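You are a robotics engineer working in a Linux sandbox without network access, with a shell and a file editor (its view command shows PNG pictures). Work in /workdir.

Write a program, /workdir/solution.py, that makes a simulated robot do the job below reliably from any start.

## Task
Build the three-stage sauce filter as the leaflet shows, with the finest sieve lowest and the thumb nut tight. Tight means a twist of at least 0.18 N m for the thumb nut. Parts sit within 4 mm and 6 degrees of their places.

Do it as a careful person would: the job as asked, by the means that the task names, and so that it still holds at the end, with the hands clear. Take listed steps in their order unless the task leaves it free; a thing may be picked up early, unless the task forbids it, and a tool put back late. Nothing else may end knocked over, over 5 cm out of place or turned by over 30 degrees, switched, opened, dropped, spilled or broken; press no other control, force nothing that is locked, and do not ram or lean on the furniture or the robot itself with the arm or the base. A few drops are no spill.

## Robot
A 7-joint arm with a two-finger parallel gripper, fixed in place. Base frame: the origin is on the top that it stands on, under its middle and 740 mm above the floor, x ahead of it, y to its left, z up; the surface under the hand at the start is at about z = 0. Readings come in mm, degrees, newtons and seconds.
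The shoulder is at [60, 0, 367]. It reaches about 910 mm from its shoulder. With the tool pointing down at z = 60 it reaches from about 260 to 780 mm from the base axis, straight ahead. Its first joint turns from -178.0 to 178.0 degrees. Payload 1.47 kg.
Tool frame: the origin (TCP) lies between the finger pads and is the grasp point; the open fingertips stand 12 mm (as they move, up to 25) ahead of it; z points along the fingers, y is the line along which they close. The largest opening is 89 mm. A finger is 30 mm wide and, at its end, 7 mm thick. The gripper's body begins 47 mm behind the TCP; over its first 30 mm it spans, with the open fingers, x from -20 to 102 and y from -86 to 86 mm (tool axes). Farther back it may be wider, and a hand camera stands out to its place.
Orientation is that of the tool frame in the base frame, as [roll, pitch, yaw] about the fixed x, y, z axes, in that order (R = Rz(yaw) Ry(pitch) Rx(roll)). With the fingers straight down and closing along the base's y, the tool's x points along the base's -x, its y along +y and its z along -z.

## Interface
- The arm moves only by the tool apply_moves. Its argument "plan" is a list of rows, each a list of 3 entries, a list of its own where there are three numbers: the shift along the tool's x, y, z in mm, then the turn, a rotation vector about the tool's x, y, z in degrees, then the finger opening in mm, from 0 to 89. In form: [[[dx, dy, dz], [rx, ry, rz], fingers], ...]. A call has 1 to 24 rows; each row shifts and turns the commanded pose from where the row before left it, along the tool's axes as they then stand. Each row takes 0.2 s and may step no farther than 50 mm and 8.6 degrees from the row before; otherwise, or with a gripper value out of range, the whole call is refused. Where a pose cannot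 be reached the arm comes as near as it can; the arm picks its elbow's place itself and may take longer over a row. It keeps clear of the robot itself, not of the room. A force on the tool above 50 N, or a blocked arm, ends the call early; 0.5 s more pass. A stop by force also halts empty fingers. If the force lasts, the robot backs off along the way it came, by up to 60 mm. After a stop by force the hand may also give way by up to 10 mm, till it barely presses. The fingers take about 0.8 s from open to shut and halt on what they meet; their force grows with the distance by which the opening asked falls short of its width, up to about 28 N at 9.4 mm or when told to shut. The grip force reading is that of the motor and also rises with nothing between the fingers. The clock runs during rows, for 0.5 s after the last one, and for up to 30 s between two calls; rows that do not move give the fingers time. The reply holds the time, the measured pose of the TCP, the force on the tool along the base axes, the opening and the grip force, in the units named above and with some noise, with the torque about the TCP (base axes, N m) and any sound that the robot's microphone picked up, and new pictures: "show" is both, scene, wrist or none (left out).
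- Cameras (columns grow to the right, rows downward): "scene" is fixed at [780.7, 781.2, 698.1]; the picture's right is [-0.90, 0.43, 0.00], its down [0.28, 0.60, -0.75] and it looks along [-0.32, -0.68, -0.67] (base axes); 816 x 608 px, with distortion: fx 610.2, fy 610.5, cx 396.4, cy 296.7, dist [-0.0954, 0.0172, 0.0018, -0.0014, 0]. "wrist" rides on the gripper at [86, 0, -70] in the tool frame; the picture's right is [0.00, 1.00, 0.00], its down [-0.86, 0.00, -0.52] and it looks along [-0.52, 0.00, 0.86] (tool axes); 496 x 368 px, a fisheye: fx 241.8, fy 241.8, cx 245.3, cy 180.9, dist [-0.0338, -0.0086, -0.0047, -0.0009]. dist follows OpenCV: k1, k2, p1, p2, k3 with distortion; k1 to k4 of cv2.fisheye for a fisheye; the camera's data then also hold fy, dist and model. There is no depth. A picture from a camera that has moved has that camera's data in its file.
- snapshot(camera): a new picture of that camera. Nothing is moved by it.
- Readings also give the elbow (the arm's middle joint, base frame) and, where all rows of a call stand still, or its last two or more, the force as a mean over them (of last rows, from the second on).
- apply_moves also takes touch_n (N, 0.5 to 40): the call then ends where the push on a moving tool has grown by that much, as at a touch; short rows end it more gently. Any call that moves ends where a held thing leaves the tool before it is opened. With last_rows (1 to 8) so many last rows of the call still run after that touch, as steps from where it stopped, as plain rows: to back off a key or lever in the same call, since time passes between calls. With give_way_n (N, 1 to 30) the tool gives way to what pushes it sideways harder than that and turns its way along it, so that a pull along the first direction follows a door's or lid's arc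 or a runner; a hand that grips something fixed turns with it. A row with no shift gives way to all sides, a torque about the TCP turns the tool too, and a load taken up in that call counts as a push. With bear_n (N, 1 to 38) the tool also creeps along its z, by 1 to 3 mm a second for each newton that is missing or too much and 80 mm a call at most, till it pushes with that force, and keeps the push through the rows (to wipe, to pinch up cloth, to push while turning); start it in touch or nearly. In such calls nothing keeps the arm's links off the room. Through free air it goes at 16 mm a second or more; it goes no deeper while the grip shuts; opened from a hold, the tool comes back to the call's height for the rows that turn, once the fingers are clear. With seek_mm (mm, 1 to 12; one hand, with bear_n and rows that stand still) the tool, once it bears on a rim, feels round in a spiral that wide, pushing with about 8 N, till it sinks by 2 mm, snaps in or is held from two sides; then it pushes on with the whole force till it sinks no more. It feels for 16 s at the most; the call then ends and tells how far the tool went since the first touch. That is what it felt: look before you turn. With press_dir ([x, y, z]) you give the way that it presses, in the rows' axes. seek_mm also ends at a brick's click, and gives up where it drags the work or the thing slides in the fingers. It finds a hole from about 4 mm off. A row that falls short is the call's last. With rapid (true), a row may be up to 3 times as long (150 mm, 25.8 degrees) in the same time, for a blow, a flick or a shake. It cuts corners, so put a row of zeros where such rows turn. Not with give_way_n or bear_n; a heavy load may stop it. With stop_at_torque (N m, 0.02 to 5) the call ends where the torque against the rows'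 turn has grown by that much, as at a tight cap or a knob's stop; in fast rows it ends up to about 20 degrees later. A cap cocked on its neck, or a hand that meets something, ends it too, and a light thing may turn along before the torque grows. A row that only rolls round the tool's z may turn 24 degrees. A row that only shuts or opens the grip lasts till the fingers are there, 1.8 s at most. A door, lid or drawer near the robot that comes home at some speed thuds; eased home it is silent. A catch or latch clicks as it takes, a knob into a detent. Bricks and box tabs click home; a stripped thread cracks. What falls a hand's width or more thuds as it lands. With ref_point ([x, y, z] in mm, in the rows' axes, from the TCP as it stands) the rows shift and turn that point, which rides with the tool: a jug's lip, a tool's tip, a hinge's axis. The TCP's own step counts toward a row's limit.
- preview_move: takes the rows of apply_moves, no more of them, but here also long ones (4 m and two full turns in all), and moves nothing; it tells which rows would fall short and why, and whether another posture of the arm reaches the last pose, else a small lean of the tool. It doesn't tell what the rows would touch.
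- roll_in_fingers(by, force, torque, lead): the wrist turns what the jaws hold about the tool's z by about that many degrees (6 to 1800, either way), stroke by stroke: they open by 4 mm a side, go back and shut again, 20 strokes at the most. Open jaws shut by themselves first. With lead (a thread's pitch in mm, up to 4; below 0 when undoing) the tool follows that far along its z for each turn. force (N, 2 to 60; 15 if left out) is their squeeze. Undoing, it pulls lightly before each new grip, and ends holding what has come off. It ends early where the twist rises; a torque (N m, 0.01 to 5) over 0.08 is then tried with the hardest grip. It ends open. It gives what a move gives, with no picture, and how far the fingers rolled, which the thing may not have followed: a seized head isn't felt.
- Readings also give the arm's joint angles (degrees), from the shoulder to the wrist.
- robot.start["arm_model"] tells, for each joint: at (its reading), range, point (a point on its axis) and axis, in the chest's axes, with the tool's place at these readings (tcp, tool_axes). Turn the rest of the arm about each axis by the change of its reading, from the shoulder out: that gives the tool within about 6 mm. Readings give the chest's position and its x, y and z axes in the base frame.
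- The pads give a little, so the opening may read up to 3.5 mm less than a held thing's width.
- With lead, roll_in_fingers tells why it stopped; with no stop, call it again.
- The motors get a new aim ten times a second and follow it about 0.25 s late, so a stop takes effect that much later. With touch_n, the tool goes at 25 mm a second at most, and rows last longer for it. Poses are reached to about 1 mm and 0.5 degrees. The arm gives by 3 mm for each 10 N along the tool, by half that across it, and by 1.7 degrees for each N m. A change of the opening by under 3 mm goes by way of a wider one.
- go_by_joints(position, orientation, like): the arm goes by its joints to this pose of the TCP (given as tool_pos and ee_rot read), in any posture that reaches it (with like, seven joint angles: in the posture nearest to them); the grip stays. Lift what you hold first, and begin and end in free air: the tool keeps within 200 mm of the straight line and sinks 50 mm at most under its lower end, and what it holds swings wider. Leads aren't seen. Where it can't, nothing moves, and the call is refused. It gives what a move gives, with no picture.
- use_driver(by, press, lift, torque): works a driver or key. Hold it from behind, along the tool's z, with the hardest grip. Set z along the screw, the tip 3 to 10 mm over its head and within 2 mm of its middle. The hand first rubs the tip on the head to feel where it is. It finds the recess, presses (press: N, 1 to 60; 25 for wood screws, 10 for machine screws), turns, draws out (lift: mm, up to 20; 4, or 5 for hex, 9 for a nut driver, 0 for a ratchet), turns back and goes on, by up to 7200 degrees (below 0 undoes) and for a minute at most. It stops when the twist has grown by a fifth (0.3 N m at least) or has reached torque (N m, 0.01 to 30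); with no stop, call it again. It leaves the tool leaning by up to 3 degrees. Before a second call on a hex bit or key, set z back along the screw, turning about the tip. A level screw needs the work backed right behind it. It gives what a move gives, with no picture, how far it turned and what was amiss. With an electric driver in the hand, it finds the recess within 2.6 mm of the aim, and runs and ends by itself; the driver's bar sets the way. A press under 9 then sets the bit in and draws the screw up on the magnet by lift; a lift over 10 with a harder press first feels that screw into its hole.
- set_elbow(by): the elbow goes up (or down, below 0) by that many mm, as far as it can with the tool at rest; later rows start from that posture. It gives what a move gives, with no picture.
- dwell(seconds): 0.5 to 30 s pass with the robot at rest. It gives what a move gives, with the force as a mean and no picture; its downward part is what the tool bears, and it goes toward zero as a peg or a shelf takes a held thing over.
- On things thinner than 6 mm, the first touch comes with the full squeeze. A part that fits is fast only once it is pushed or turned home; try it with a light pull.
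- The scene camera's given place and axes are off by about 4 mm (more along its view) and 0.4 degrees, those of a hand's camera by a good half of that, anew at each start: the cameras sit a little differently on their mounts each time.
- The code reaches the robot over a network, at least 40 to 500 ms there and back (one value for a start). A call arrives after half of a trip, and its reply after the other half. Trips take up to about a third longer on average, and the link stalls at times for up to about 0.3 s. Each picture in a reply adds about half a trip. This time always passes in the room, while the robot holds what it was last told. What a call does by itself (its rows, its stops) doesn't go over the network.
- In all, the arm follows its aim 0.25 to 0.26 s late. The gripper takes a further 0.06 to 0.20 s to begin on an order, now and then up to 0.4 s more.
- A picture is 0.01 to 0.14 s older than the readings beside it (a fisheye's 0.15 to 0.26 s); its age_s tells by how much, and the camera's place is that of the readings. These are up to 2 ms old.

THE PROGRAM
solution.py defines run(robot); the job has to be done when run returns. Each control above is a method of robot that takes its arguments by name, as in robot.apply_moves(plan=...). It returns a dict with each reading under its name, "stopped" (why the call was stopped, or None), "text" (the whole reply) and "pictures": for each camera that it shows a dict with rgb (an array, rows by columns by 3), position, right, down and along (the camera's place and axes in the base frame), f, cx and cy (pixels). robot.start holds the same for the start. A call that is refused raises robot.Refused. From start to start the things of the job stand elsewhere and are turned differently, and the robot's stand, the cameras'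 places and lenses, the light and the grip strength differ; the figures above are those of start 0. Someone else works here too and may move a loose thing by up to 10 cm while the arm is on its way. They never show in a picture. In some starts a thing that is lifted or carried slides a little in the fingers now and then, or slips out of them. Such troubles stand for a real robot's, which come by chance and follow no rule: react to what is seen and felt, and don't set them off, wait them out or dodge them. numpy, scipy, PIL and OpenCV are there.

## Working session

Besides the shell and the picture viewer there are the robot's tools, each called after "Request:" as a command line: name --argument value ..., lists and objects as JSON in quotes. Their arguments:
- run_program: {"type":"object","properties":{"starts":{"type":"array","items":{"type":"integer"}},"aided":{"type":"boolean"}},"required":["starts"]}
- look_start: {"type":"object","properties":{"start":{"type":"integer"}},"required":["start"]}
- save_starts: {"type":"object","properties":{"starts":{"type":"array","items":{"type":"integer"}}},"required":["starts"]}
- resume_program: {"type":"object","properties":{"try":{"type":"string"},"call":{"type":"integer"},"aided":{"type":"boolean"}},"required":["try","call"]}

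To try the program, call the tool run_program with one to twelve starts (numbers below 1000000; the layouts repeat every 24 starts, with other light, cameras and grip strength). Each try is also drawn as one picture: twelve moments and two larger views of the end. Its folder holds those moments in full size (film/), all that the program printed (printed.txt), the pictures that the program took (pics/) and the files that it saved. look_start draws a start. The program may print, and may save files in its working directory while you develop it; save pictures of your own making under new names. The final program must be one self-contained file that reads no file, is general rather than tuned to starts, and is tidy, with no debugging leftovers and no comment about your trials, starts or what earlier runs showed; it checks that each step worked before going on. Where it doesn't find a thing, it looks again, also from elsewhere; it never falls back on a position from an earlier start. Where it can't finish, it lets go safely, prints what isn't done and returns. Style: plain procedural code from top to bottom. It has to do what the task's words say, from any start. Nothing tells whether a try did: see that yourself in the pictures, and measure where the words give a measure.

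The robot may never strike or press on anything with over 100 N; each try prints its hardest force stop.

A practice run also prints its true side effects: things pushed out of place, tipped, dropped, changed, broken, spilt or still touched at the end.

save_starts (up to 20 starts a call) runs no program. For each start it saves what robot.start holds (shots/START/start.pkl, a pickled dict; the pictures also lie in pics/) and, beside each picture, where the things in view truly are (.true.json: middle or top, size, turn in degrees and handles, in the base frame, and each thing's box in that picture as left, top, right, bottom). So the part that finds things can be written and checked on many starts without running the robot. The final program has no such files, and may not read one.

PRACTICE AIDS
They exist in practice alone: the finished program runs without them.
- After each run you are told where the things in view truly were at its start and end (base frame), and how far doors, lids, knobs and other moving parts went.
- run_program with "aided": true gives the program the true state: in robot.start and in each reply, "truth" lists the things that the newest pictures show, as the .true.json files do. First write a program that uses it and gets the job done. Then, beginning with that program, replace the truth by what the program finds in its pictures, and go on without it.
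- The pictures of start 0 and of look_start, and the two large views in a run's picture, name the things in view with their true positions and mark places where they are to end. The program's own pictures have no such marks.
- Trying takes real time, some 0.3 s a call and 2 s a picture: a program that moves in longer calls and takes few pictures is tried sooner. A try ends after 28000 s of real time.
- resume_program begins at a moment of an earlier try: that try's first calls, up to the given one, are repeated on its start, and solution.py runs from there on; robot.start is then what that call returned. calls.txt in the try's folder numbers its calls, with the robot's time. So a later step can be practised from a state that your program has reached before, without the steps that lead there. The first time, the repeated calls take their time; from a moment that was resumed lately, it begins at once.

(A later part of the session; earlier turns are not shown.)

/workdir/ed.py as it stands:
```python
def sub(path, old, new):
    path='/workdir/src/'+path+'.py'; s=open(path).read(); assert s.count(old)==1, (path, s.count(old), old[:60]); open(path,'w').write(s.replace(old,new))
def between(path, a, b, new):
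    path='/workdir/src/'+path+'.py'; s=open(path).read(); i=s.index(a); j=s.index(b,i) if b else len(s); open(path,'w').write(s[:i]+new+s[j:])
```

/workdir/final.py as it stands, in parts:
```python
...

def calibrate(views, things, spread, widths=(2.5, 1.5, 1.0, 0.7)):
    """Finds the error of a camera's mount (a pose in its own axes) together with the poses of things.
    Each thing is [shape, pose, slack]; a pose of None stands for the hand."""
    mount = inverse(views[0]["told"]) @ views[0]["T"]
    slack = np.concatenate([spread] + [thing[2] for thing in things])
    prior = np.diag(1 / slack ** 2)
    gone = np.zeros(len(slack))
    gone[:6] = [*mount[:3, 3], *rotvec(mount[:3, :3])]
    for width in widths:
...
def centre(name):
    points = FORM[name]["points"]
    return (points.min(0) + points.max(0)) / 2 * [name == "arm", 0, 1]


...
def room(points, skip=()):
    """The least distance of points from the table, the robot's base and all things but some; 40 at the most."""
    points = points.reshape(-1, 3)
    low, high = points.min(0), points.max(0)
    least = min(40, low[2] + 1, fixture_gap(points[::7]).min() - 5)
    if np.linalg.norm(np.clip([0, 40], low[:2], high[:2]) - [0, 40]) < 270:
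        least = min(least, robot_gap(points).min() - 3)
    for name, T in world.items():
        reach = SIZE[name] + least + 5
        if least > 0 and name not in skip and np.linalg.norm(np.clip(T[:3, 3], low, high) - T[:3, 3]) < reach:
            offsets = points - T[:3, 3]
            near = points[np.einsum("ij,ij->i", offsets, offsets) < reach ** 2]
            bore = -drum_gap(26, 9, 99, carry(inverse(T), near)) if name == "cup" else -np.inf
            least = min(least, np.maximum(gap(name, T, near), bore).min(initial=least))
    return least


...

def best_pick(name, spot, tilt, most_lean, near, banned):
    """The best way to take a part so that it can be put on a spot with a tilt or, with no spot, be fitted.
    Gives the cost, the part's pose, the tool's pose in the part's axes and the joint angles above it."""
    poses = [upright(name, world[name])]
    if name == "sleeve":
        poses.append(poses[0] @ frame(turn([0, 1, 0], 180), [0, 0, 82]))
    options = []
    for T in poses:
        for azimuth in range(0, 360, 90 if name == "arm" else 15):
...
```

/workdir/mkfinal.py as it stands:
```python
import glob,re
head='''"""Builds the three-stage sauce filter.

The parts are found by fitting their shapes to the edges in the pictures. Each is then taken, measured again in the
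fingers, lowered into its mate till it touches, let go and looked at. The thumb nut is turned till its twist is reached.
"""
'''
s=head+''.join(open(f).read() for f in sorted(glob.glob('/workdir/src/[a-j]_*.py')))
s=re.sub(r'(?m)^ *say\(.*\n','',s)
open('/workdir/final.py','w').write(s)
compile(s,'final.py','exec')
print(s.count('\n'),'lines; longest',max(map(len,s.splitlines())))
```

```bash
cd /workdir && cat src/e_parts.py src/f_find.py
```

```text
# ---------------------------------------------------------------- the things of the job (origin: bottom middle)

def rectangle(x0, x1, y0, y1, z):
    return loop((x0, y0, z), (x1, y0, z), (x1, y1, z), (x0, y1, z))


def hoop(r, z, x=0.0, n=24):
    return np.array([r * heading(a) + [x, 0, z] for a in np.arange(n) * 360 / n])


SEAT = 83.0
POST = block(-5.7, 5.7, -5.7, 5.7, 13, 119)
BASE = block(-26, 128.7, -59.7, 59.7, 0, 13)
HUB = block(-12.8, 12.8, -12.8, 12.8, 0, 25.8)
SIEVE = shape([lathe([(22.5, 0), (25.3, 0), (25.3, 6.8), (28.7, 6.8), (28.5, 23.9), (26, 24.2), (26, 8.5), (22.5, 8.5),
                      (22.5, 6), (0, 6), (0, 5), (22.5, 5)], rings=[0, 1, 3, 4, 5, 8])])
BOARD = shape(blocks=[block(-95, 95, -140, 140, 0, 10)], lines=rectangle(-95, 95, -140, 140, 10), step=8)
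FORM = {
    "stand": shape([lathe([(28.5, 13), (31.5, 13), (31.5, 17), (28.5, 17)], SEAT),
                    lathe([(0, 119), (3.8, 119), (3.8, 129), (0, 129)], rings=[2])], [BASE, POST],
                   rectangle(*BASE[:, 0], *BASE[:, 1], 13) + box_lines(POST)),
    "jar": shape([lathe([(0, 0), (26.3, 0), (26.7, 2), (26.7, 51), (22.9, 58), (22.9, 63), (22.7, 64), (0, 64)],
                        rings=[1, 6])], clear=True),
    "sleeve": shape([lathe([(9.3, 0), (13.1, 0), (13.1, 82), (9.3, 82)])]),
    "arm": shape([lathe([(22.5, 0.4), (33.8, 0.4), (33.8, 7.8), (22.5, 7.8)], SEAT)], [HUB, block(12.8, 52, -8.8, 8.8, 0, 7.8)],
                 box_lines(HUB) + rectangle(-6.3, 6.3, -6.3, 6.3, 25.8)
                 + [((12.8, y, z), (50, y, z)) for y in (-8.8, 8.8) for z in (0, 7.8)]),
    "nut": shape([lathe([(0, 10), (4.5, 10), (4.5, 0), (11.2, 0), (11.2, 10), (15.6, 10), (15.6, 22.9), (0, 22.9)],
                        rings=[2, 3, 5, 6])], step=1.5),
    "funnel": shape([lathe([(4, 0), (6, 0), (6, 15), (20.5, 31.5), (20.5, 34), (28.8, 34), (28.8, 51.6), (26.2, 51.6),
                            (26.2, 37.5), (19.2, 36.8), (4, 15)], rings=[1, 5, 6, 7, 8, 9])]),
    "blue": SIEVE,
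    "yellow": SIEVE,
    "red": SIEVE,
    "cup": shape([lathe([(22, 0), (25.1, 0), (25.1, 7.8), (29, 7.8), (29, 42.9), (26.1, 42.9), (26.1, 9), (22.2, 9)],
                        rings=[1, 3, 4, 5, 7])]),
    "plate": shape([lathe([(0, 0), (24.3, 0), (24.7, 2.4), (2.7, 2.4), (2.7, 17), (6.1, 17), (6.1, 30.4), (0, 30.4)],
                          rings=[1, 2, 5, 6])], step=2),
    "lid": shape([lathe([(0, 0), (25.3, 0), (25.3, 7.8), (29.7, 7.8), (29.9, 9.8), (8, 9.8), (9.6, 12.5), (9.7, 25.2),
                         (8, 27), (0, 27)], rings=[1, 3, 4, 6, 7])], step=2),
    "holder": shape([lathe([(21, 0), (27.5, 0), (27.5, 36), (21, 36)], rings=[1, 2, 3])]),
    "leaflet": shape(lines=loop((0, -210, 2), (0, 210, 2), (152, 210, 265), (152, -210, 265)), step=10),
    "left board": BOARD,
    "right board": BOARD,
}

# Each thing's colour, and points that have this colour from whatever side they are seen.
SKIN = {
    "stand": ("green", np.vstack([hoop(45, 13, 60), hoop(18, 13, 60, 8)])),
    "jar": ("pale", hoop(15, 30)),
    "sleeve": ("black", np.vstack([hoop(9, z, n=6) for z in (8, 30, 52, 74)])),
    "arm": ("green", np.vstack([hoop(28, 4, SEAT, 12), hoop(9, 12, n=8), hoop(4, 4, 35, 4)])),
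    "nut": ("black", hoop(11, 16)),
    "funnel": ("pale", hoop(27.5, 48)),
    "blue": ("blue", hoop(27.5, 21)),
    "yellow": ("yellow", hoop(27.5, 21)),
    "red": ("red", hoop(27.5, 21)),
    "cup": ("pale", hoop(27.5, 39)),
    "plate": ("black", hoop(3, 24)),
    "lid": ("black", hoop(6, 19)),
    "holder": ("brown", hoop(24, 28)),
    "leaflet": ("white", np.array([[152 * k, y, 265 * k] for k in (0.03, 0.4, 0.95) for y in range(-200, 201, 50)])),
    "left board": ("wood", hoop(80, 10)),
    "right board": ("wood", hoop(80, 10)),
}

# The tilts at which a part may come to rest after a fall.
TUMBLED = {"jar": (90, 180), "nut": (180,), "funnel": (56, 90, 180), "blue": (90, 180), "yellow": (90, 180),
           "red": (90, 180), "cup": (90, 180), "plate": (124,), "lid": (143, 180)}

# What gives a thing away: level rings of a colour, or of edges, with their height and their inner and outer radius.
CLUE = {
    "stand": [("green", 13, -9, 55)],
    "jar": [("edge", 1, 24, 29), ("edge", 64, 20, 25)],
    "sleeve": [("black", 15, -9, 12)],
    "arm": [("green", 6, 23, 33), ("edge", 8, 31, 36), ("edge", 4, 20, 25)],
    "nut": [("black", 18, -9, 14)],
    "funnel": [("edge", 52, 25, 30)],
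    "blue": [("blue", 20, 24, 30)],
    "yellow": [("yellow", 20, 24, 30)],
    "red": [("red", 20, 24, 30)],
    "cup": [("edge", 43, 25, 30)],
    "plate": [("edge", 2, 22, 28), ("black", 24, -9, 6)],
    "lid": [("edge", 10, 27, 33), ("black", 20, -9, 9)],
    "holder": [("brown", 30, 21, 28)],
}

# Ranges of log(red / green), log(blue / green) and brightness, all measured against the table top.
TINT = {
    "blue": [(-9, 0.1), (0.3, 9), (0, 9)],
    "yellow": [(0.12, 0.55), (-9, -0.4), (0.2, 9)],
    "red": [(0.55, 9), (-0.4, 9), (0, 9)],
    "brown": [(0.3, 0.8), (-0.8, -0.1), (0.1, 1.1)],
    "black": [(-0.08, 0.3), (-0.2, 0.3), (-1, 0.68)],
    "green": [(-9, 0.02), (-0.15, 0.25), (-1, 0.75)],
    "pale": [(-0.25, 0.32), (-0.3, 0.28), (0.45, 9)],
    "wood": [(0.12, 0.35), (-0.35, -0.02), (0.5, 9)],
    "white": [(0.02, 0.25), (0.03, 0.3), (0.8, 9)],
}


def box_gap(box, points):
    x, y, z = (np.maximum(box[0, k] - points[..., k], points[..., k] - box[1, k]) for k in range(3))
    inside = np.minimum(np.maximum(np.maximum(x, y), z), 0)
    return np.sqrt(np.maximum(x, 0) ** 2 + np.maximum(y, 0) ** 2 + np.maximum(z, 0) ** 2) + inside


def drum_gap(radius, low, high, points):
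    a, b = np.hypot(points[..., 0], points[..., 1]) - radius, abs(points[..., 2] - (low + high) / 2) - (high - low) / 2
    return np.hypot(np.maximum(a, 0), np.maximum(b, 0)) + np.minimum(np.maximum(a, b), 0)


def gap(name, T, points):
    """Distance of points from a thing, taken as solid; below zero inside it."""
    p = carry(inverse(T), points)
    if name == "leaflet":
        return np.maximum(box_gap(block(0, 193, -210, 210, -50, 265), p), p @ [-0.867, 0, 0.498])
    gaps = [box_gap(box, p) for box in FORM[name]["blocks"]]
    gaps += [drum_gap(*drum, p - solid["at"]) for solid in FORM[name]["lathes"] for drum in solid["drums"]]
    return np.min(gaps, 0)


PLINTH = block(-145, 145, -132, 212, 62, 102)
WALL = [block(365, 900, -2000, 2000, -100, 2000), block(140, 900, -2000, 2000, 660, 2000)]
table = {}


def robot_gap(points):
    """Distance of points from the robot's own plate and column."""
    return np.minimum(box_gap(PLINTH, points), drum_gap(66, 0, 450, points - [60, 0, 0]))


def fixture_gap(points):
    """Distance of points from the pole on the robot's plate, the wall behind the table and the shelf on it."""
    gaps = [drum_gap(32, 100, 1500, points - [-97, 177, 0])]
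    gaps += [box_gap(box, carry(inverse(table["middle"]), points)) for box in WALL if table]
    return np.min(gaps, 0)


def fingertip(opening):
    """How far the fingertips stand ahead of the TCP."""
    return np.sqrt(55 ** 2 - (opening / 2 - 9) ** 2) - 30.04


def pads(opening):
    h, t = opening / 2, fingertip(opening)
    return [block(-15, 15, h, h + 7, t - 39, t), block(-15, 15, -h - 7, -h, t - 39, t)]


def fingers(opening):
    h, t = opening / 2, fingertip(opening)
    boxes = [block(-9, 9, h + 7, h + 13, t - 39, t - 11), block(-14, 14, h, h + 17, t - 55, t - 38),
             block(-8, 8, h + 10, h + 30, t - 75, t - 46), block(-8, 8, h + 10, h + 52 - h / 4.5, t - 100, t - 60)]
    return pads(opening) + boxes + [np.sort(box * [1, -1, 1], 0) for box in boxes]


PALM = [block(-20, 20, -52, 52, -77, -47), block(-38, 38, -52, 52, -152, -77), block(-38, 38, -38, 38, -250, -152),
        block(-57, -33, -17, 17, -119, -82), block(70, 109, -19, 19, -102, -64), block(30, 85, -15, 15, -135, -85)]
FINGER_EDGES = shape(lines=[np.array(line) * [1, side, 1] for side in (-1, 1) for line in (
    [(15, 47, 10.4), (15, 50.5, 10.4)], [(12, 44.4, 10.2), (-12, 44.4, 10.2)], [(-15, 44.4, 7), (-15, 44.4, -22)],
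    [(15, 51.7, 10), (15, 51.7, 2)], [(9, 57.4, -3), (9, 57.4, -16)])], step=1.5)


# ---------------------------------------------------------------- finding things

ORDER = ["jar", "sleeve", "arm", "nut", "funnel", "blue", "yellow", "red", "cup", "plate", "lid"]
SEEN, SURE = 0.3, 0.66
cameras = {}
world = {}
fallen = set()
misses = []
PLINTH_EDGES = shape(lines=box_lines(PLINTH), step=20)["points"]


def pose_of(reply):
    return frame(Rotation.from_euler("xyz", reply["ee_rot"], degrees=True).as_matrix(), reply["tool_pos"])


def cover(view, points, margin):
    """Marks the part of a picture that some points enclose as hidden."""
    ahead = unit(points - view["T"][:3, 3]) @ view["T"][:3, 2] > 0.2
    if ahead.any():
        hull = cv2.convexHull(np.round(project(view, points[ahead])).astype(np.int32))
        cv2.fillConvexPoly(view["free"], hull, 0)
        cv2.polylines(view["free"], [hull], True, 0, 2 * margin)


def wrist_view(reply):
    view = base_view(reply["pictures"]["wrist"])
    tool = view["tool"] = pose_of(reply)
    camera = view["camera"] = cameras.setdefault("wrist", {"told": inverse(tool) @ view["T"], "mount": np.eye(4)})
    view["told"] = tool @ camera["told"]
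    view["T"] = view["told"] @ camera["mount"]
    rows, columns = np.indices(view["free"].shape)
    view["free"][np.hypot(columns - view["centre"][0], rows - view["centre"][1]) > 0.97 * view["f"][0]] = 0
    view["lens"] = view["free"].copy()
    for box in fingers(reply["opening"]) + PALM[:1]:
        cover(view, carry(tool, corners(box)), 3)
    view["nearby"] = view["free"].copy()
    cover(view, PLINTH_EDGES, 2)
    return view


def scene_view(reply):
    view = base_view(reply["pictures"]["scene"])
    camera = view["camera"] = cameras.setdefault("scene", {"mount": np.eye(4)})
    view["told"] = view["T"]
    view["T"] = view["told"] @ camera["mount"]
    for box in fingers(reply["opening"]) + PALM:
        cover(view, carry(pose_of(reply), corners(box)), 4)
    links = forward(reply["joint angles"])[1][0]
    for a, b in zip([arm["shoulder"] * [1, 1, 0.3], arm["shoulder"], *links], [arm["shoulder"], *links]):
        cover(view, np.vstack([end + hoop(55, z, n=8) for end in (a, b) for z in (-35, 35)]), 2)
    view["nearby"] = view["free"].copy()
    cover(view, PLINTH_EDGES, 2)
    return view


def nearby(view):
    """A view for things that are nearer than the robot's plate, which then hides nothing."""
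    return dict(view, free=view["nearby"], fields={})


def spots(centre, radius, step):
    """A square grid of places round a centre."""
    x, y = (np.arange(-(r // step), r // step + 1) * step for r in np.broadcast_to(radius, 2))
    return np.stack(np.meshgrid(x, y, [0.0]), -1)[:, :, 0] + centre


def learn_table(views, centre):
    """Notes the colour that the table top has for the camera of these views."""
    places = [project(view, spots(centre, 300, 10)) for view in views]
    colours = [sample(view["rgb"], uv)[sample(view["free"], uv) > 0.99] for view, uv in zip(views, places)]
    views[0]["camera"]["table"] = np.median(np.vstack(colours), 0)


def tinted(view, points, colour):
    """How well points show a colour (0 to 1), and whether they are in view."""
    uv = project(view, points)
    c = (sample(view["rgb"], uv) + 4.0) / (view["camera"]["table"] + 4)
    values = np.log(c[..., 0] / c[..., 1]), np.log(c[..., 2] / c[..., 1]), c.mean(-1)
    inside = [np.clip(np.minimum(v - low, high - v) / 0.08 + 0.5, 0, 1) for v, (low, high) in zip(values, TINT[colour])]
    seen = sample(view["free"], uv) > 0.99
    return np.prod(inside, 0) * seen, seen


def annulus(inner, outer, step):
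    offsets = spots(np.zeros(3), outer + step, step)
    r = np.linalg.norm(offsets, axis=-1)
    weight = np.clip(np.minimum(r - inner, outer - r) / step + 0.5, 0, 1)
    return (weight / weight.sum()).astype(np.float32), offsets


def colour_map(views, grid, step, colour, inner, outer):
    """Where the views agree that a ring or disc of a colour lies, with none of it round about."""
    shown, seen = np.moveaxis(np.array([tinted(view, grid, colour) for view in views], np.float32), 1, 0)
    agreed = ((np.sqrt(shown).sum(0) / (seen.sum(0) + 0.3)) ** 3).astype(np.float32)
    inside, outside = (cv2.filter2D(agreed, -1, annulus(a, b, step)[0])
                       for a, b in ((inner, outer), (outer + 20, outer + 30)))
    return inside - 0.7 * outside


def ring_map(views, grid, step, inner, outer):
    """Where the views show the edge of a level ring."""
    weight, offsets = annulus(inner, outer, step)
    doubled = 2 * np.arctan2(offsets[..., 1], offsets[..., 0])
    total, count = 0, 1.0
    for view in views:
        uv = project(view, grid)
        ways = sample(field(view, 0.5), uv)
        a = 0.5 * np.arctan2(ways[..., 1], ways[..., 0])
        dy, dx = (np.cos(a) * slope[..., 0] + np.sin(a) * slope[..., 1] for slope in np.gradient(uv, axis=(0, 1)))
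        a, clarity = 2 * np.arctan2(dy, dx), np.hypot(ways[..., 0], ways[..., 1])
        for wave in (np.cos, np.sin):
            total += cv2.filter2D((wave(a) * clarity).astype(np.float32), -1, weight * wave(doubled))
        count += cv2.filter2D(sample(view["free"], uv), -1, weight)
    return total / count


def clue_map(name, views, grid, step):
    """Where the views show what gives a thing away, on the table or on a board."""
    score = 0
    for kind, z, inner, outer in CLUE[name]:
        maps = [ring_map(views, grid + (floor + z) * UP, step, inner, outer) if kind == "edge" else
                0.5 * colour_map(views, grid + (floor + z) * UP, step, kind, inner, outer) for floor in (0, 10)]
        best = np.max(maps, 0).astype(np.float32)
        score = score + 0.4 * best + 0.6 * cv2.dilate(best, np.ones((7, 7)))
    return score


def busy_map(views, grid):
    """Where the views show edges that run in all directions, as any small thing has."""
    total, count = 0, 1.0
    for view in views:
        xx, xy, yy = np.moveaxis(view["tensor"], -1, 0)
        weight = view["free"] * (xx + yy) / (xx + yy + 3 * view["floor"]) ** 2
        every, straight, slanted = (blur(part * weight, 11) for part in (xx + yy, xx - yy, 2 * xy))
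        uv = project(view, grid + 25 * UP)
        seen = sample(view["free"], uv)
        total += seen * np.sqrt(np.maximum(sample(every - np.hypot(straight, slanted), uv), 0))
        count += seen
    return total / count


def peaks(name, grid, score, others, most):
    """The places that score highest and that no other thing takes up, the likeliest first."""
    points, score = grid[16:-16, 16:-16].reshape(-1, 3), score[16:-16, 16:-16].ravel()
    score[(robot_gap(points + 82 * UP) < -12) | (np.linalg.norm(points - arm["shoulder"], axis=1) > 980)] = 0
    found, least = [], 0.02
    while len(found) < most and score.max() > least:
        place, best = points[score.argmax()], score.max()
        score[np.linalg.norm(points - place, axis=1) < 0.6 * CLUE[name][0][3] + 18] = 0
        column = place + np.outer([8, 20, 40] if name == "arm" else [20, 40], UP)
        if all(gap(other, T, column).min() > -3 for other, T in others.items()):
            found.append(place)
            least = max(least, 0.3 * best)
    return found


def middle(name):
    """The point of a thing that its clues point at."""
    return np.array({"stand": [50.0, 0, 12], "arm": [SEAT, 0, 4]}.get(name, SKIN[name][1].mean(0)))


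def centre(name):
    points = FORM[name]["points"]
    return (points.min(0) + points.max(0)) / 2 * [name == "arm", 0, 1]


def resting(name, R, pivot, place):
    """A thing's pose with its lowest point at the height of a place and a point of its own right over that."""
    return frame(R, place - R @ pivot * [1, 1, 0] - (FORM[name]["points"] @ R[2]).min() * UP)


def rests(name):
    """Groups of poses in which a thing may have come to rest, its middle over the origin."""
    if name in ("stand", "arm"):
        groups = [[(turn(UP, a), 13 if name == "stand" else 6) for a in range(0, 360, 9)]]
    else:
        leans = {"nut": [[(63, 0), (63, 10)], [(90, 0), (90, 10)]], "sleeve": [[(90, 3), (76, 0)]],
                 "holder": []}.get(name, [[(10, 0), (21, 0)]])
        ways = range(0, 360, {"nut": 20, "sleeve": 15}.get(name, 45))
        groups = [[(np.eye(3), 0), (np.eye(3), 10)]]
        groups += [[(turn(heading(a), tilt), z) for tilt, z in lean for a in ways] for lean in leans]
        for tilt in TUMBLED.get(name, ()) if name in fallen else ():
            groups.append([(turn(heading(a), tilt), z) for z in (0, 10) for a in range(0, 360, 360 if tilt == 180 else 20)])
    return [[resting(name, R, middle(name), z * UP) for R, z in group] for group in groups]


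def skin_of(name, T):
    """A thing's colour and the points that show it; a knob doesn't show under its disc."""
    return ("pale", hoop(18, 1)) if name in ("plate", "lid") and T[2, 2] < -0.3 else SKIN[name]


def sweep(name, T, views, radius, step):
    """Slides a pose over the table; gives the best score and where it was."""
    offsets = spots(np.zeros(3), radius, step).reshape(-1, 1, 3)
    colour, skin = skin_of(name, T)
    edge, shade, count = np.zeros(len(offsets)), 0, 1e-6
    for view in views:
        points, _, normals, length = edges_in(view, FORM[name], T)
        if len(points) < 20:
            continue
        pick = slice(None, None, len(points) // 70 + 1)
        nx, ny = normals[pick].T
        scale = view["f"][0] / np.linalg.norm(T[:3, 3] - view["T"][:3, 3])
        ways = sample(field(view, 0.6 * step * scale), project(view, points[pick] + offsets))
        edge += (ways[..., 0] * (nx * nx - ny * ny) + ways[..., 1] * 2 * nx * ny) @ length[pick] / length[pick].sum()
        shade += tinted(view, carry(T, skin[::2]) + offsets, colour)[0].mean(1)
        count += 1
    score = edge / (count + 0.5) * (0.3 + shade / count)
    return score.max(), shifted(T, offsets[score.argmax(), 0])


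def hole_shows(T, view):
    """Whether a view shows the dark hole in the nut's underside."""
    hole, face = (sample(view["rgb"], project(view, carry(T, hoop(r, 0)))).mean(1) for r in (2, 8))
    return angle(T[:3, 3] - view["T"][:3, 3], T[:3, 2]) < 60 and hole.mean() < 0.8 * np.percentile(face, 15)


def edge_share(name, T, views):
    """The share of a thing's edges that the views show."""
    length, shown = np.sum([support(view, FORM[name], T) for view in views], 0)
    return shown / (length + 40)


def quality(name, T, views):
    """How well the views bear a pose out: the share of its edges that show, less where its colour is missing."""
    colour, skin = skin_of(name, T)
    shade, seen = np.sum([tinted(view, carry(T, skin), colour) for view in views], (0, 2))
    marked = name == "nut" and any(hole_shows(T, view) for view in views)
    return edge_share(name, T, views) * min(1, 0.3 + shade / (seen + 1e-6)) * (1.5 if marked else 1)


def rim_overlap(name, T, view):
    """How well a sieve's rim, as a view would show it, covers what has the sieve's colour there."""
    eye = carry(inverse(T), view["T"][:3, 3])
    points = centre(name) + spots(np.zeros(3), 34, 1.5).reshape(-1, 3) @ swing(UP, centre(name) - eye).T
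    rays = unit(points - eye)
    depth = np.minimum(hits(SIEVE, eye, rays), 1e4)
    shade, seen = tinted(view, carry(T, points), name)
    rim = seen & (abs(np.linalg.norm((eye + depth[:, None] * rays)[:, :2], axis=1) - 26) < 3.6)
    return (shade * rim).sum() / (np.maximum(shade, rim).sum() + 1e-6)


def loose_quality(name, T, views):
    """The quality of a loose thing's pose. A sieve's colour tells best which way up it has fallen."""
    if name in fallen and FORM[name] is SIEVE:
        return quality(name, T, views) * min(1, 0.2 + max(rim_overlap(name, T, view) for view in views))
    return quality(name, T, views)


def settle(name, T, views, widths=(2.5, 1.5, 1.0, 0.7)):
    """Fits a pose to the views."""
    if name not in ORDER:
        return fit(FORM[name], T, views, [8, 8, 0.01, 0.01, 0.01, 5], widths)
    return fit(FORM[name], T, views, [5, 5, 4, 3, 3, 10] if name == "nut" else [5, 5, 4, 8, 8, 8], widths)


def quiet(view, things):
    """A view in which the edges of the stand and the boards, where they are among some things, count for nothing."""
    kept = np.ones_like(view["free"])
    for name, T in things.items():
        if name == "stand" or "board" in name:
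            lines = [np.linspace(a, b, 20) for a, b in box_lines(FORM[name]["blocks"][0])]
            for edge in lines + [hoop(30, 15, SEAT, 48)] * (name == "stand"):
                cv2.polylines(kept, [np.round(project(view, carry(T, edge))).astype(np.int32)], False, 0, 4)
    return dict(view, tensor=view["tensor"] * kept[..., None], fields={})


def without(view, things):
    """A view in which some things are covered."""
    view = dict(quiet(view, things), free=view["free"].copy())
    for name, T in things.items():
        if "board" not in name:
            cover(view, carry(T, corners(POST) if name == "stand" else FORM[name]["points"]), 1)
    return view


def in_view(name, T, views):
    """The greatest share of a thing's outline that lies in one of the views."""
    return max(len(edges_in(view, FORM[name], T)[0]) / len(contour(FORM[name], carry(inverse(T), view["T"][:3, 3]))[0])
               for view in views)


def best_near(name, views, place, reach, others):
    """The best pose for a thing round about a place, with its quality."""
    best = (0.0, None)
    for group in rests(name):
        tries = [sweep(name, shifted(T, place), views, reach, 4 if reach > 20 else 3) for T in group]
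        for _, T in sorted(tries, key=lambda one: -one[0])[:1 if len(group) < 3 else 3]:
            T = settle(name, T, views, (3.5, 2.5, 1.5, 1.0, 0.7))
            apart = all(gap(other, pose, carry(T, SKIN[name][1])).min() > -4 for other, pose in others.items())
            if apart and -8 < carry(T, FORM[name]["points"])[:, 2].min() < 25:
                doubts = sum(np.linalg.norm(carry(T, centre(name)) - miss) < 25 for miss in misses)
                q = loose_quality(name, T, views) * min(1, in_view(name, T, views) / 0.65) * 0.75 ** doubts
                best = max(best, (q, T), key=lambda one: one[0])
        if best[0] > SURE and name not in fallen:
            break
    return best


def search(name, views, area):
    """The best pose for a thing, with its quality. The area is a pose on the table with a half length and width."""
    others = {other: T for other, T in world.items() if other != name and {name, other} != {"funnel", "holder"}}
    views = [without(view, others) for view in views]
    grid = carry(area[0], spots(np.zeros(3), np.add(area[1], 40), 2.5))
    best, reach = (0.0, None), 32 if name in ("sleeve", "stand") else 12
    for place in peaks(name, grid, clue_map(name, views, grid, 2.5), others, 6 if name == "jar" else 4):
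        if best[0] < SURE:
            best = max(best, best_near(name, views, place, reach, others), key=lambda one: one[0])
    if name in ORDER and best[0] < (SURE if name in fallen else 0.42):
        for place in peaks(name, grid, busy_map(views, grid), others, 4):
            best = max(best, best_near(name, views, place, max(reach, 24), others), key=lambda one: one[0])
    return best


def search_flat(name, views, guesses, radius):
    """The best pose for a large thing that stands level, near one of some guesses and turned little from it."""
    tries = [sweep(name, guess @ frame(turn(UP, a)), views, radius, 12) for guess in guesses for a in range(-20, 21, 5)]
    poses = [settle(name, T, views, (6, 4, 2.5, 1.5, 1.0)) for _, T in sorted(tries, key=lambda one: -one[0])[:3]]
    return max(((quality(name, T, views), T) for T in poses), key=lambda one: one[0])


def screened(name, T, views):
    """The views, told which things may stand between their camera and a thing."""
    centre, told = carry(T, middle(name)), []
    for view in views:
        sight = np.linspace(centre, view["T"][:3, 3], 60)
        view = nearby(view) if box_gap(PLINTH, sight).min() > 50 else view
        told.append(dict(view, screens=[(FORM[other], pose) for other, pose in world.items()
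                                        if other not in (name, "jar", "leaflet") and "board" not in other
                                        and gap(other, pose, sight).min() < (40 if name in ORDER[3:] else 120)]))
    return told


def grounded(name, T, floor, eye):
    """A pose slid along the line of sight till it rests at a height."""
    sight = carry(T, centre(name)) - eye
    return shifted(T, sight * (floor - carry(T, FORM[name]["points"])[:, 2].min()) / sight[2])


def board_gap(places):
    """How far places on the table lie outside the nearest board; below zero on it."""
    gaps = [box_gap(block(-95, 95, -140, 140, -999, 999), carry(inverse(T), places))
            for name, T in world.items() if "board" in name]
    return np.min(gaps + [np.full(np.shape(places)[:-1], 99.0)], 0)


def floor_under(places):
    """The height of what lies under some places: the stand's base, a board or the table."""
    on_base = box_gap(BASE, carry(inverse(world["stand"]), places) * [1, 1, 0] + 6 * UP) < -2
    return np.where(on_base, 13, np.where(board_gap(places) < -2, 10, 0))


def refit(name, T, views):
    """Fits a loose thing's pose closely, with its quality. It rests on what is under it, and stands flat there,
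    unless the views speak against that."""
    views = screened(name, T, views)
    calm = [quiet(view, world) for view in views]
    free = settle(name, T, calm, (4, 2.5, 1.5, 1.0, 0.7))
    poses = [(0.0, free)]
    if name in ORDER:
        level = np.r_[0, 0, 0, rotvec(swing(free[:3, 2], UP * np.sign(free[2, 2])))]
        flat = abs(free[2, 2]) > 0.87
        guess = moved(free, level, carry(free, centre(name))) if flat else free
        for floor in (0, 10, 12 if name == "funnel" else 13):
            rest = grounded(name, guess, floor, views[0]["T"][:3, 3])
            rest = fit(FORM[name], rest, calm, [4, 4, 0.01] + [0.01 if flat else 1.5] * 2 + [5], (2.5, 1.5, 1.0, 0.7))
            points = carry(rest, FORM[name]["points"])
            astray = abs((points[:, 2] - floor_under(points)).min()) > 2.5
            poses.append(((0.15 if name == "nut" and flat else 0.05) - 0.12 * astray, rest))
    rated = [(loose_quality(name, T, views), T, bonus) for bonus, T in poses]
    return max(rated, key=lambda one: one[0] + one[2])[:2]
```

```bash
cd /workdir && python - <<'E'
import ast,glob
R={'strain':{'room':'spare'},'matches':{'width':'band'},'fit':{'middle':'core','width':'band'},'calibrate':{'width':'band'},
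'wrist_view':{'tool':'pose'},'spots':{'centre':'place'},'learn_table':{'centre':'place'},'sweep':{'pick':'some'},
'screened':{'centre':'target'},'cramped':{'distance':'clear'},'best_pick':{'tool':'pose'},'survey':{'centre':'focus'}}
for f in sorted(glob.glob('src/[a-j]_*.py')):
    s=open(f).read(); L=s.split('\n'); t=ast.parse(s); ed=[]
    for fn in t.body:
        if isinstance(fn,ast.FunctionDef) and fn.name in R:
            m=R[fn.name]
            names={getattr(n,'id',None) or getattr(n,'arg',None) for n in ast.walk(fn) if isinstance(n,(ast.Name,ast.arg))}
            assert not names&set(m.values()),(fn.name,names&set(m.values()))
            for n in ast.walk(fn):
                k=n.id if isinstance(n,ast.Name) else n.arg if isinstance(n,ast.arg) else None
                if k in m: ed.append((n.lineno-1,n.col_offset,k,m[k]))
    for l,c,a,b in sorted(ed,reverse=True):
        assert L[l][c:c+len(a)]==a; L[l]=L[l][:c]+b+L[l][c+len(a):]
    open(f,'w').write('\n'.join(L))
from ed import *
sub('f_find','"""A square grid of places round a centre."""','"""A square grid round a place."""')
E
python mkfinal.py && python chk.py && diff final.py final_027.py | grep '^<' | cut -c1-150; cp final.py solution.py; cp final.py final_027.py; head -20 solution.py
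```

```text
1998 lines; longest 129
unused globals ['run']
<     spare = np.minimum(q - arm["range"][:, 0], arm["range"][:, 1] - q)
<     return twisted + (np.maximum(0, 1 - spare / 25) ** 2).sum(1) * 4 + bent.sum(0)
< def matches(offsets, clarity, expected, band):
<     belief = clarity * np.exp(-0.5 * ((offsets - expected[:, None]) / band) ** 2)
<     core = form["points"].mean(0)
<     for band in widths:
<         pivot = carry(T, core)
<                              *edge_peaks(view, uv, normals, np.ceil(2.5 * band + 1))))
<             target, belief = matches(offsets, clarity, slopes @ delta, band)
<             w = slopes.T * (weight * belief / band ** 2)
<     for band in widths:
<                              *edge_peaks(seen, uv, normals, np.ceil(2.5 * band + 1))))
<             target, belief = matches(offsets, clarity, slopes @ delta, band)
<             w = slopes.T * (weight * belief / band ** 2)
<     pose = view["tool"] = pose_of(reply)
<     camera = view["camera"] = cameras.setdefault("wrist", {"told": inverse(pose) @ view["T"], "mount": np.eye(4)})
<     view["told"] = pose @ camera["told"]
<         cover(view, carry(pose, corners(box)), 3)
< def spots(place, radius, step):
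<     """A square grid round a place."""
<     return np.stack(np.meshgrid(x, y, [0.0]), -1)[:, :, 0] + place
< def learn_table(views, place):
<     places = [project(view, spots(place, 300, 10)) for view in views]
<         some = slice(None, None, len(points) // 70 + 1)
<         nx, ny = normals[some].T
<         ways = sample(field(view, 0.6 * step * scale), project(view, points[some] + offsets))
<         edge += (ways[..., 0] * (nx * nx - ny * ny) + ways[..., 1] * 2 * nx * ny) @ length[some] / length[some].sum()
<     target, told = carry(T, middle(name)), []
<         sight = np.linspace(target, view["T"][:3, 3], 60)
< def cramped(clear, least):
<     return np.inf if clear < least else 6 / (clear - least + 1) - 6 / (41 - least)
<                 pose = T @ hold(name, azimuth, lean, 0, -7)
<                 if pose[2, 2] < -0.35 and not any(np.abs(pose - old)[:3, :3].max() < 0.15 for old in banned):
<                     cost = landing(pose, HOVER * way_in(pose), near)[1]
<                     cost += ((abs(lean) - tilt) / 25) ** 2 + (angle(pose[:3, 2], -UP) / 35) ** 2 * (tilt > 0)
<     focus = eye[:3, 3] - eye[:3, 2] * eye[2, 3] / eye[2, 2]
<         out = turn(UP, offset) @ ((focus - arm["shoulder"]) * [1, 1, 0])
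<         learn_table(views + [first], focus)
<         if find("stand", views, (frame(p=focus), (300, 300)), 0.35):
"""Builds the three-stage sauce filter.

The parts are found by fitting their shapes to the edges in the pictures. Each is then taken, measured again in the
fingers, lowered into its mate till it touches, let go and looked at. The thumb nut is turned till its twist is reached.
"""
from functools import lru_cache

import numpy as np
import cv2
from scipy.spatial.transform import Rotation

UP = np.array([0.0, 0.0, 1.0])
DOWNWARD = np.diag([1.0, -1.0, -1.0])


# ---------------------------------------------------------------- geometry

def unit(v):
    v = np.asarray(v, float)
    return v / (np.linalg.norm(v, axis=-1, keepdims=True) + 1e-12)
```

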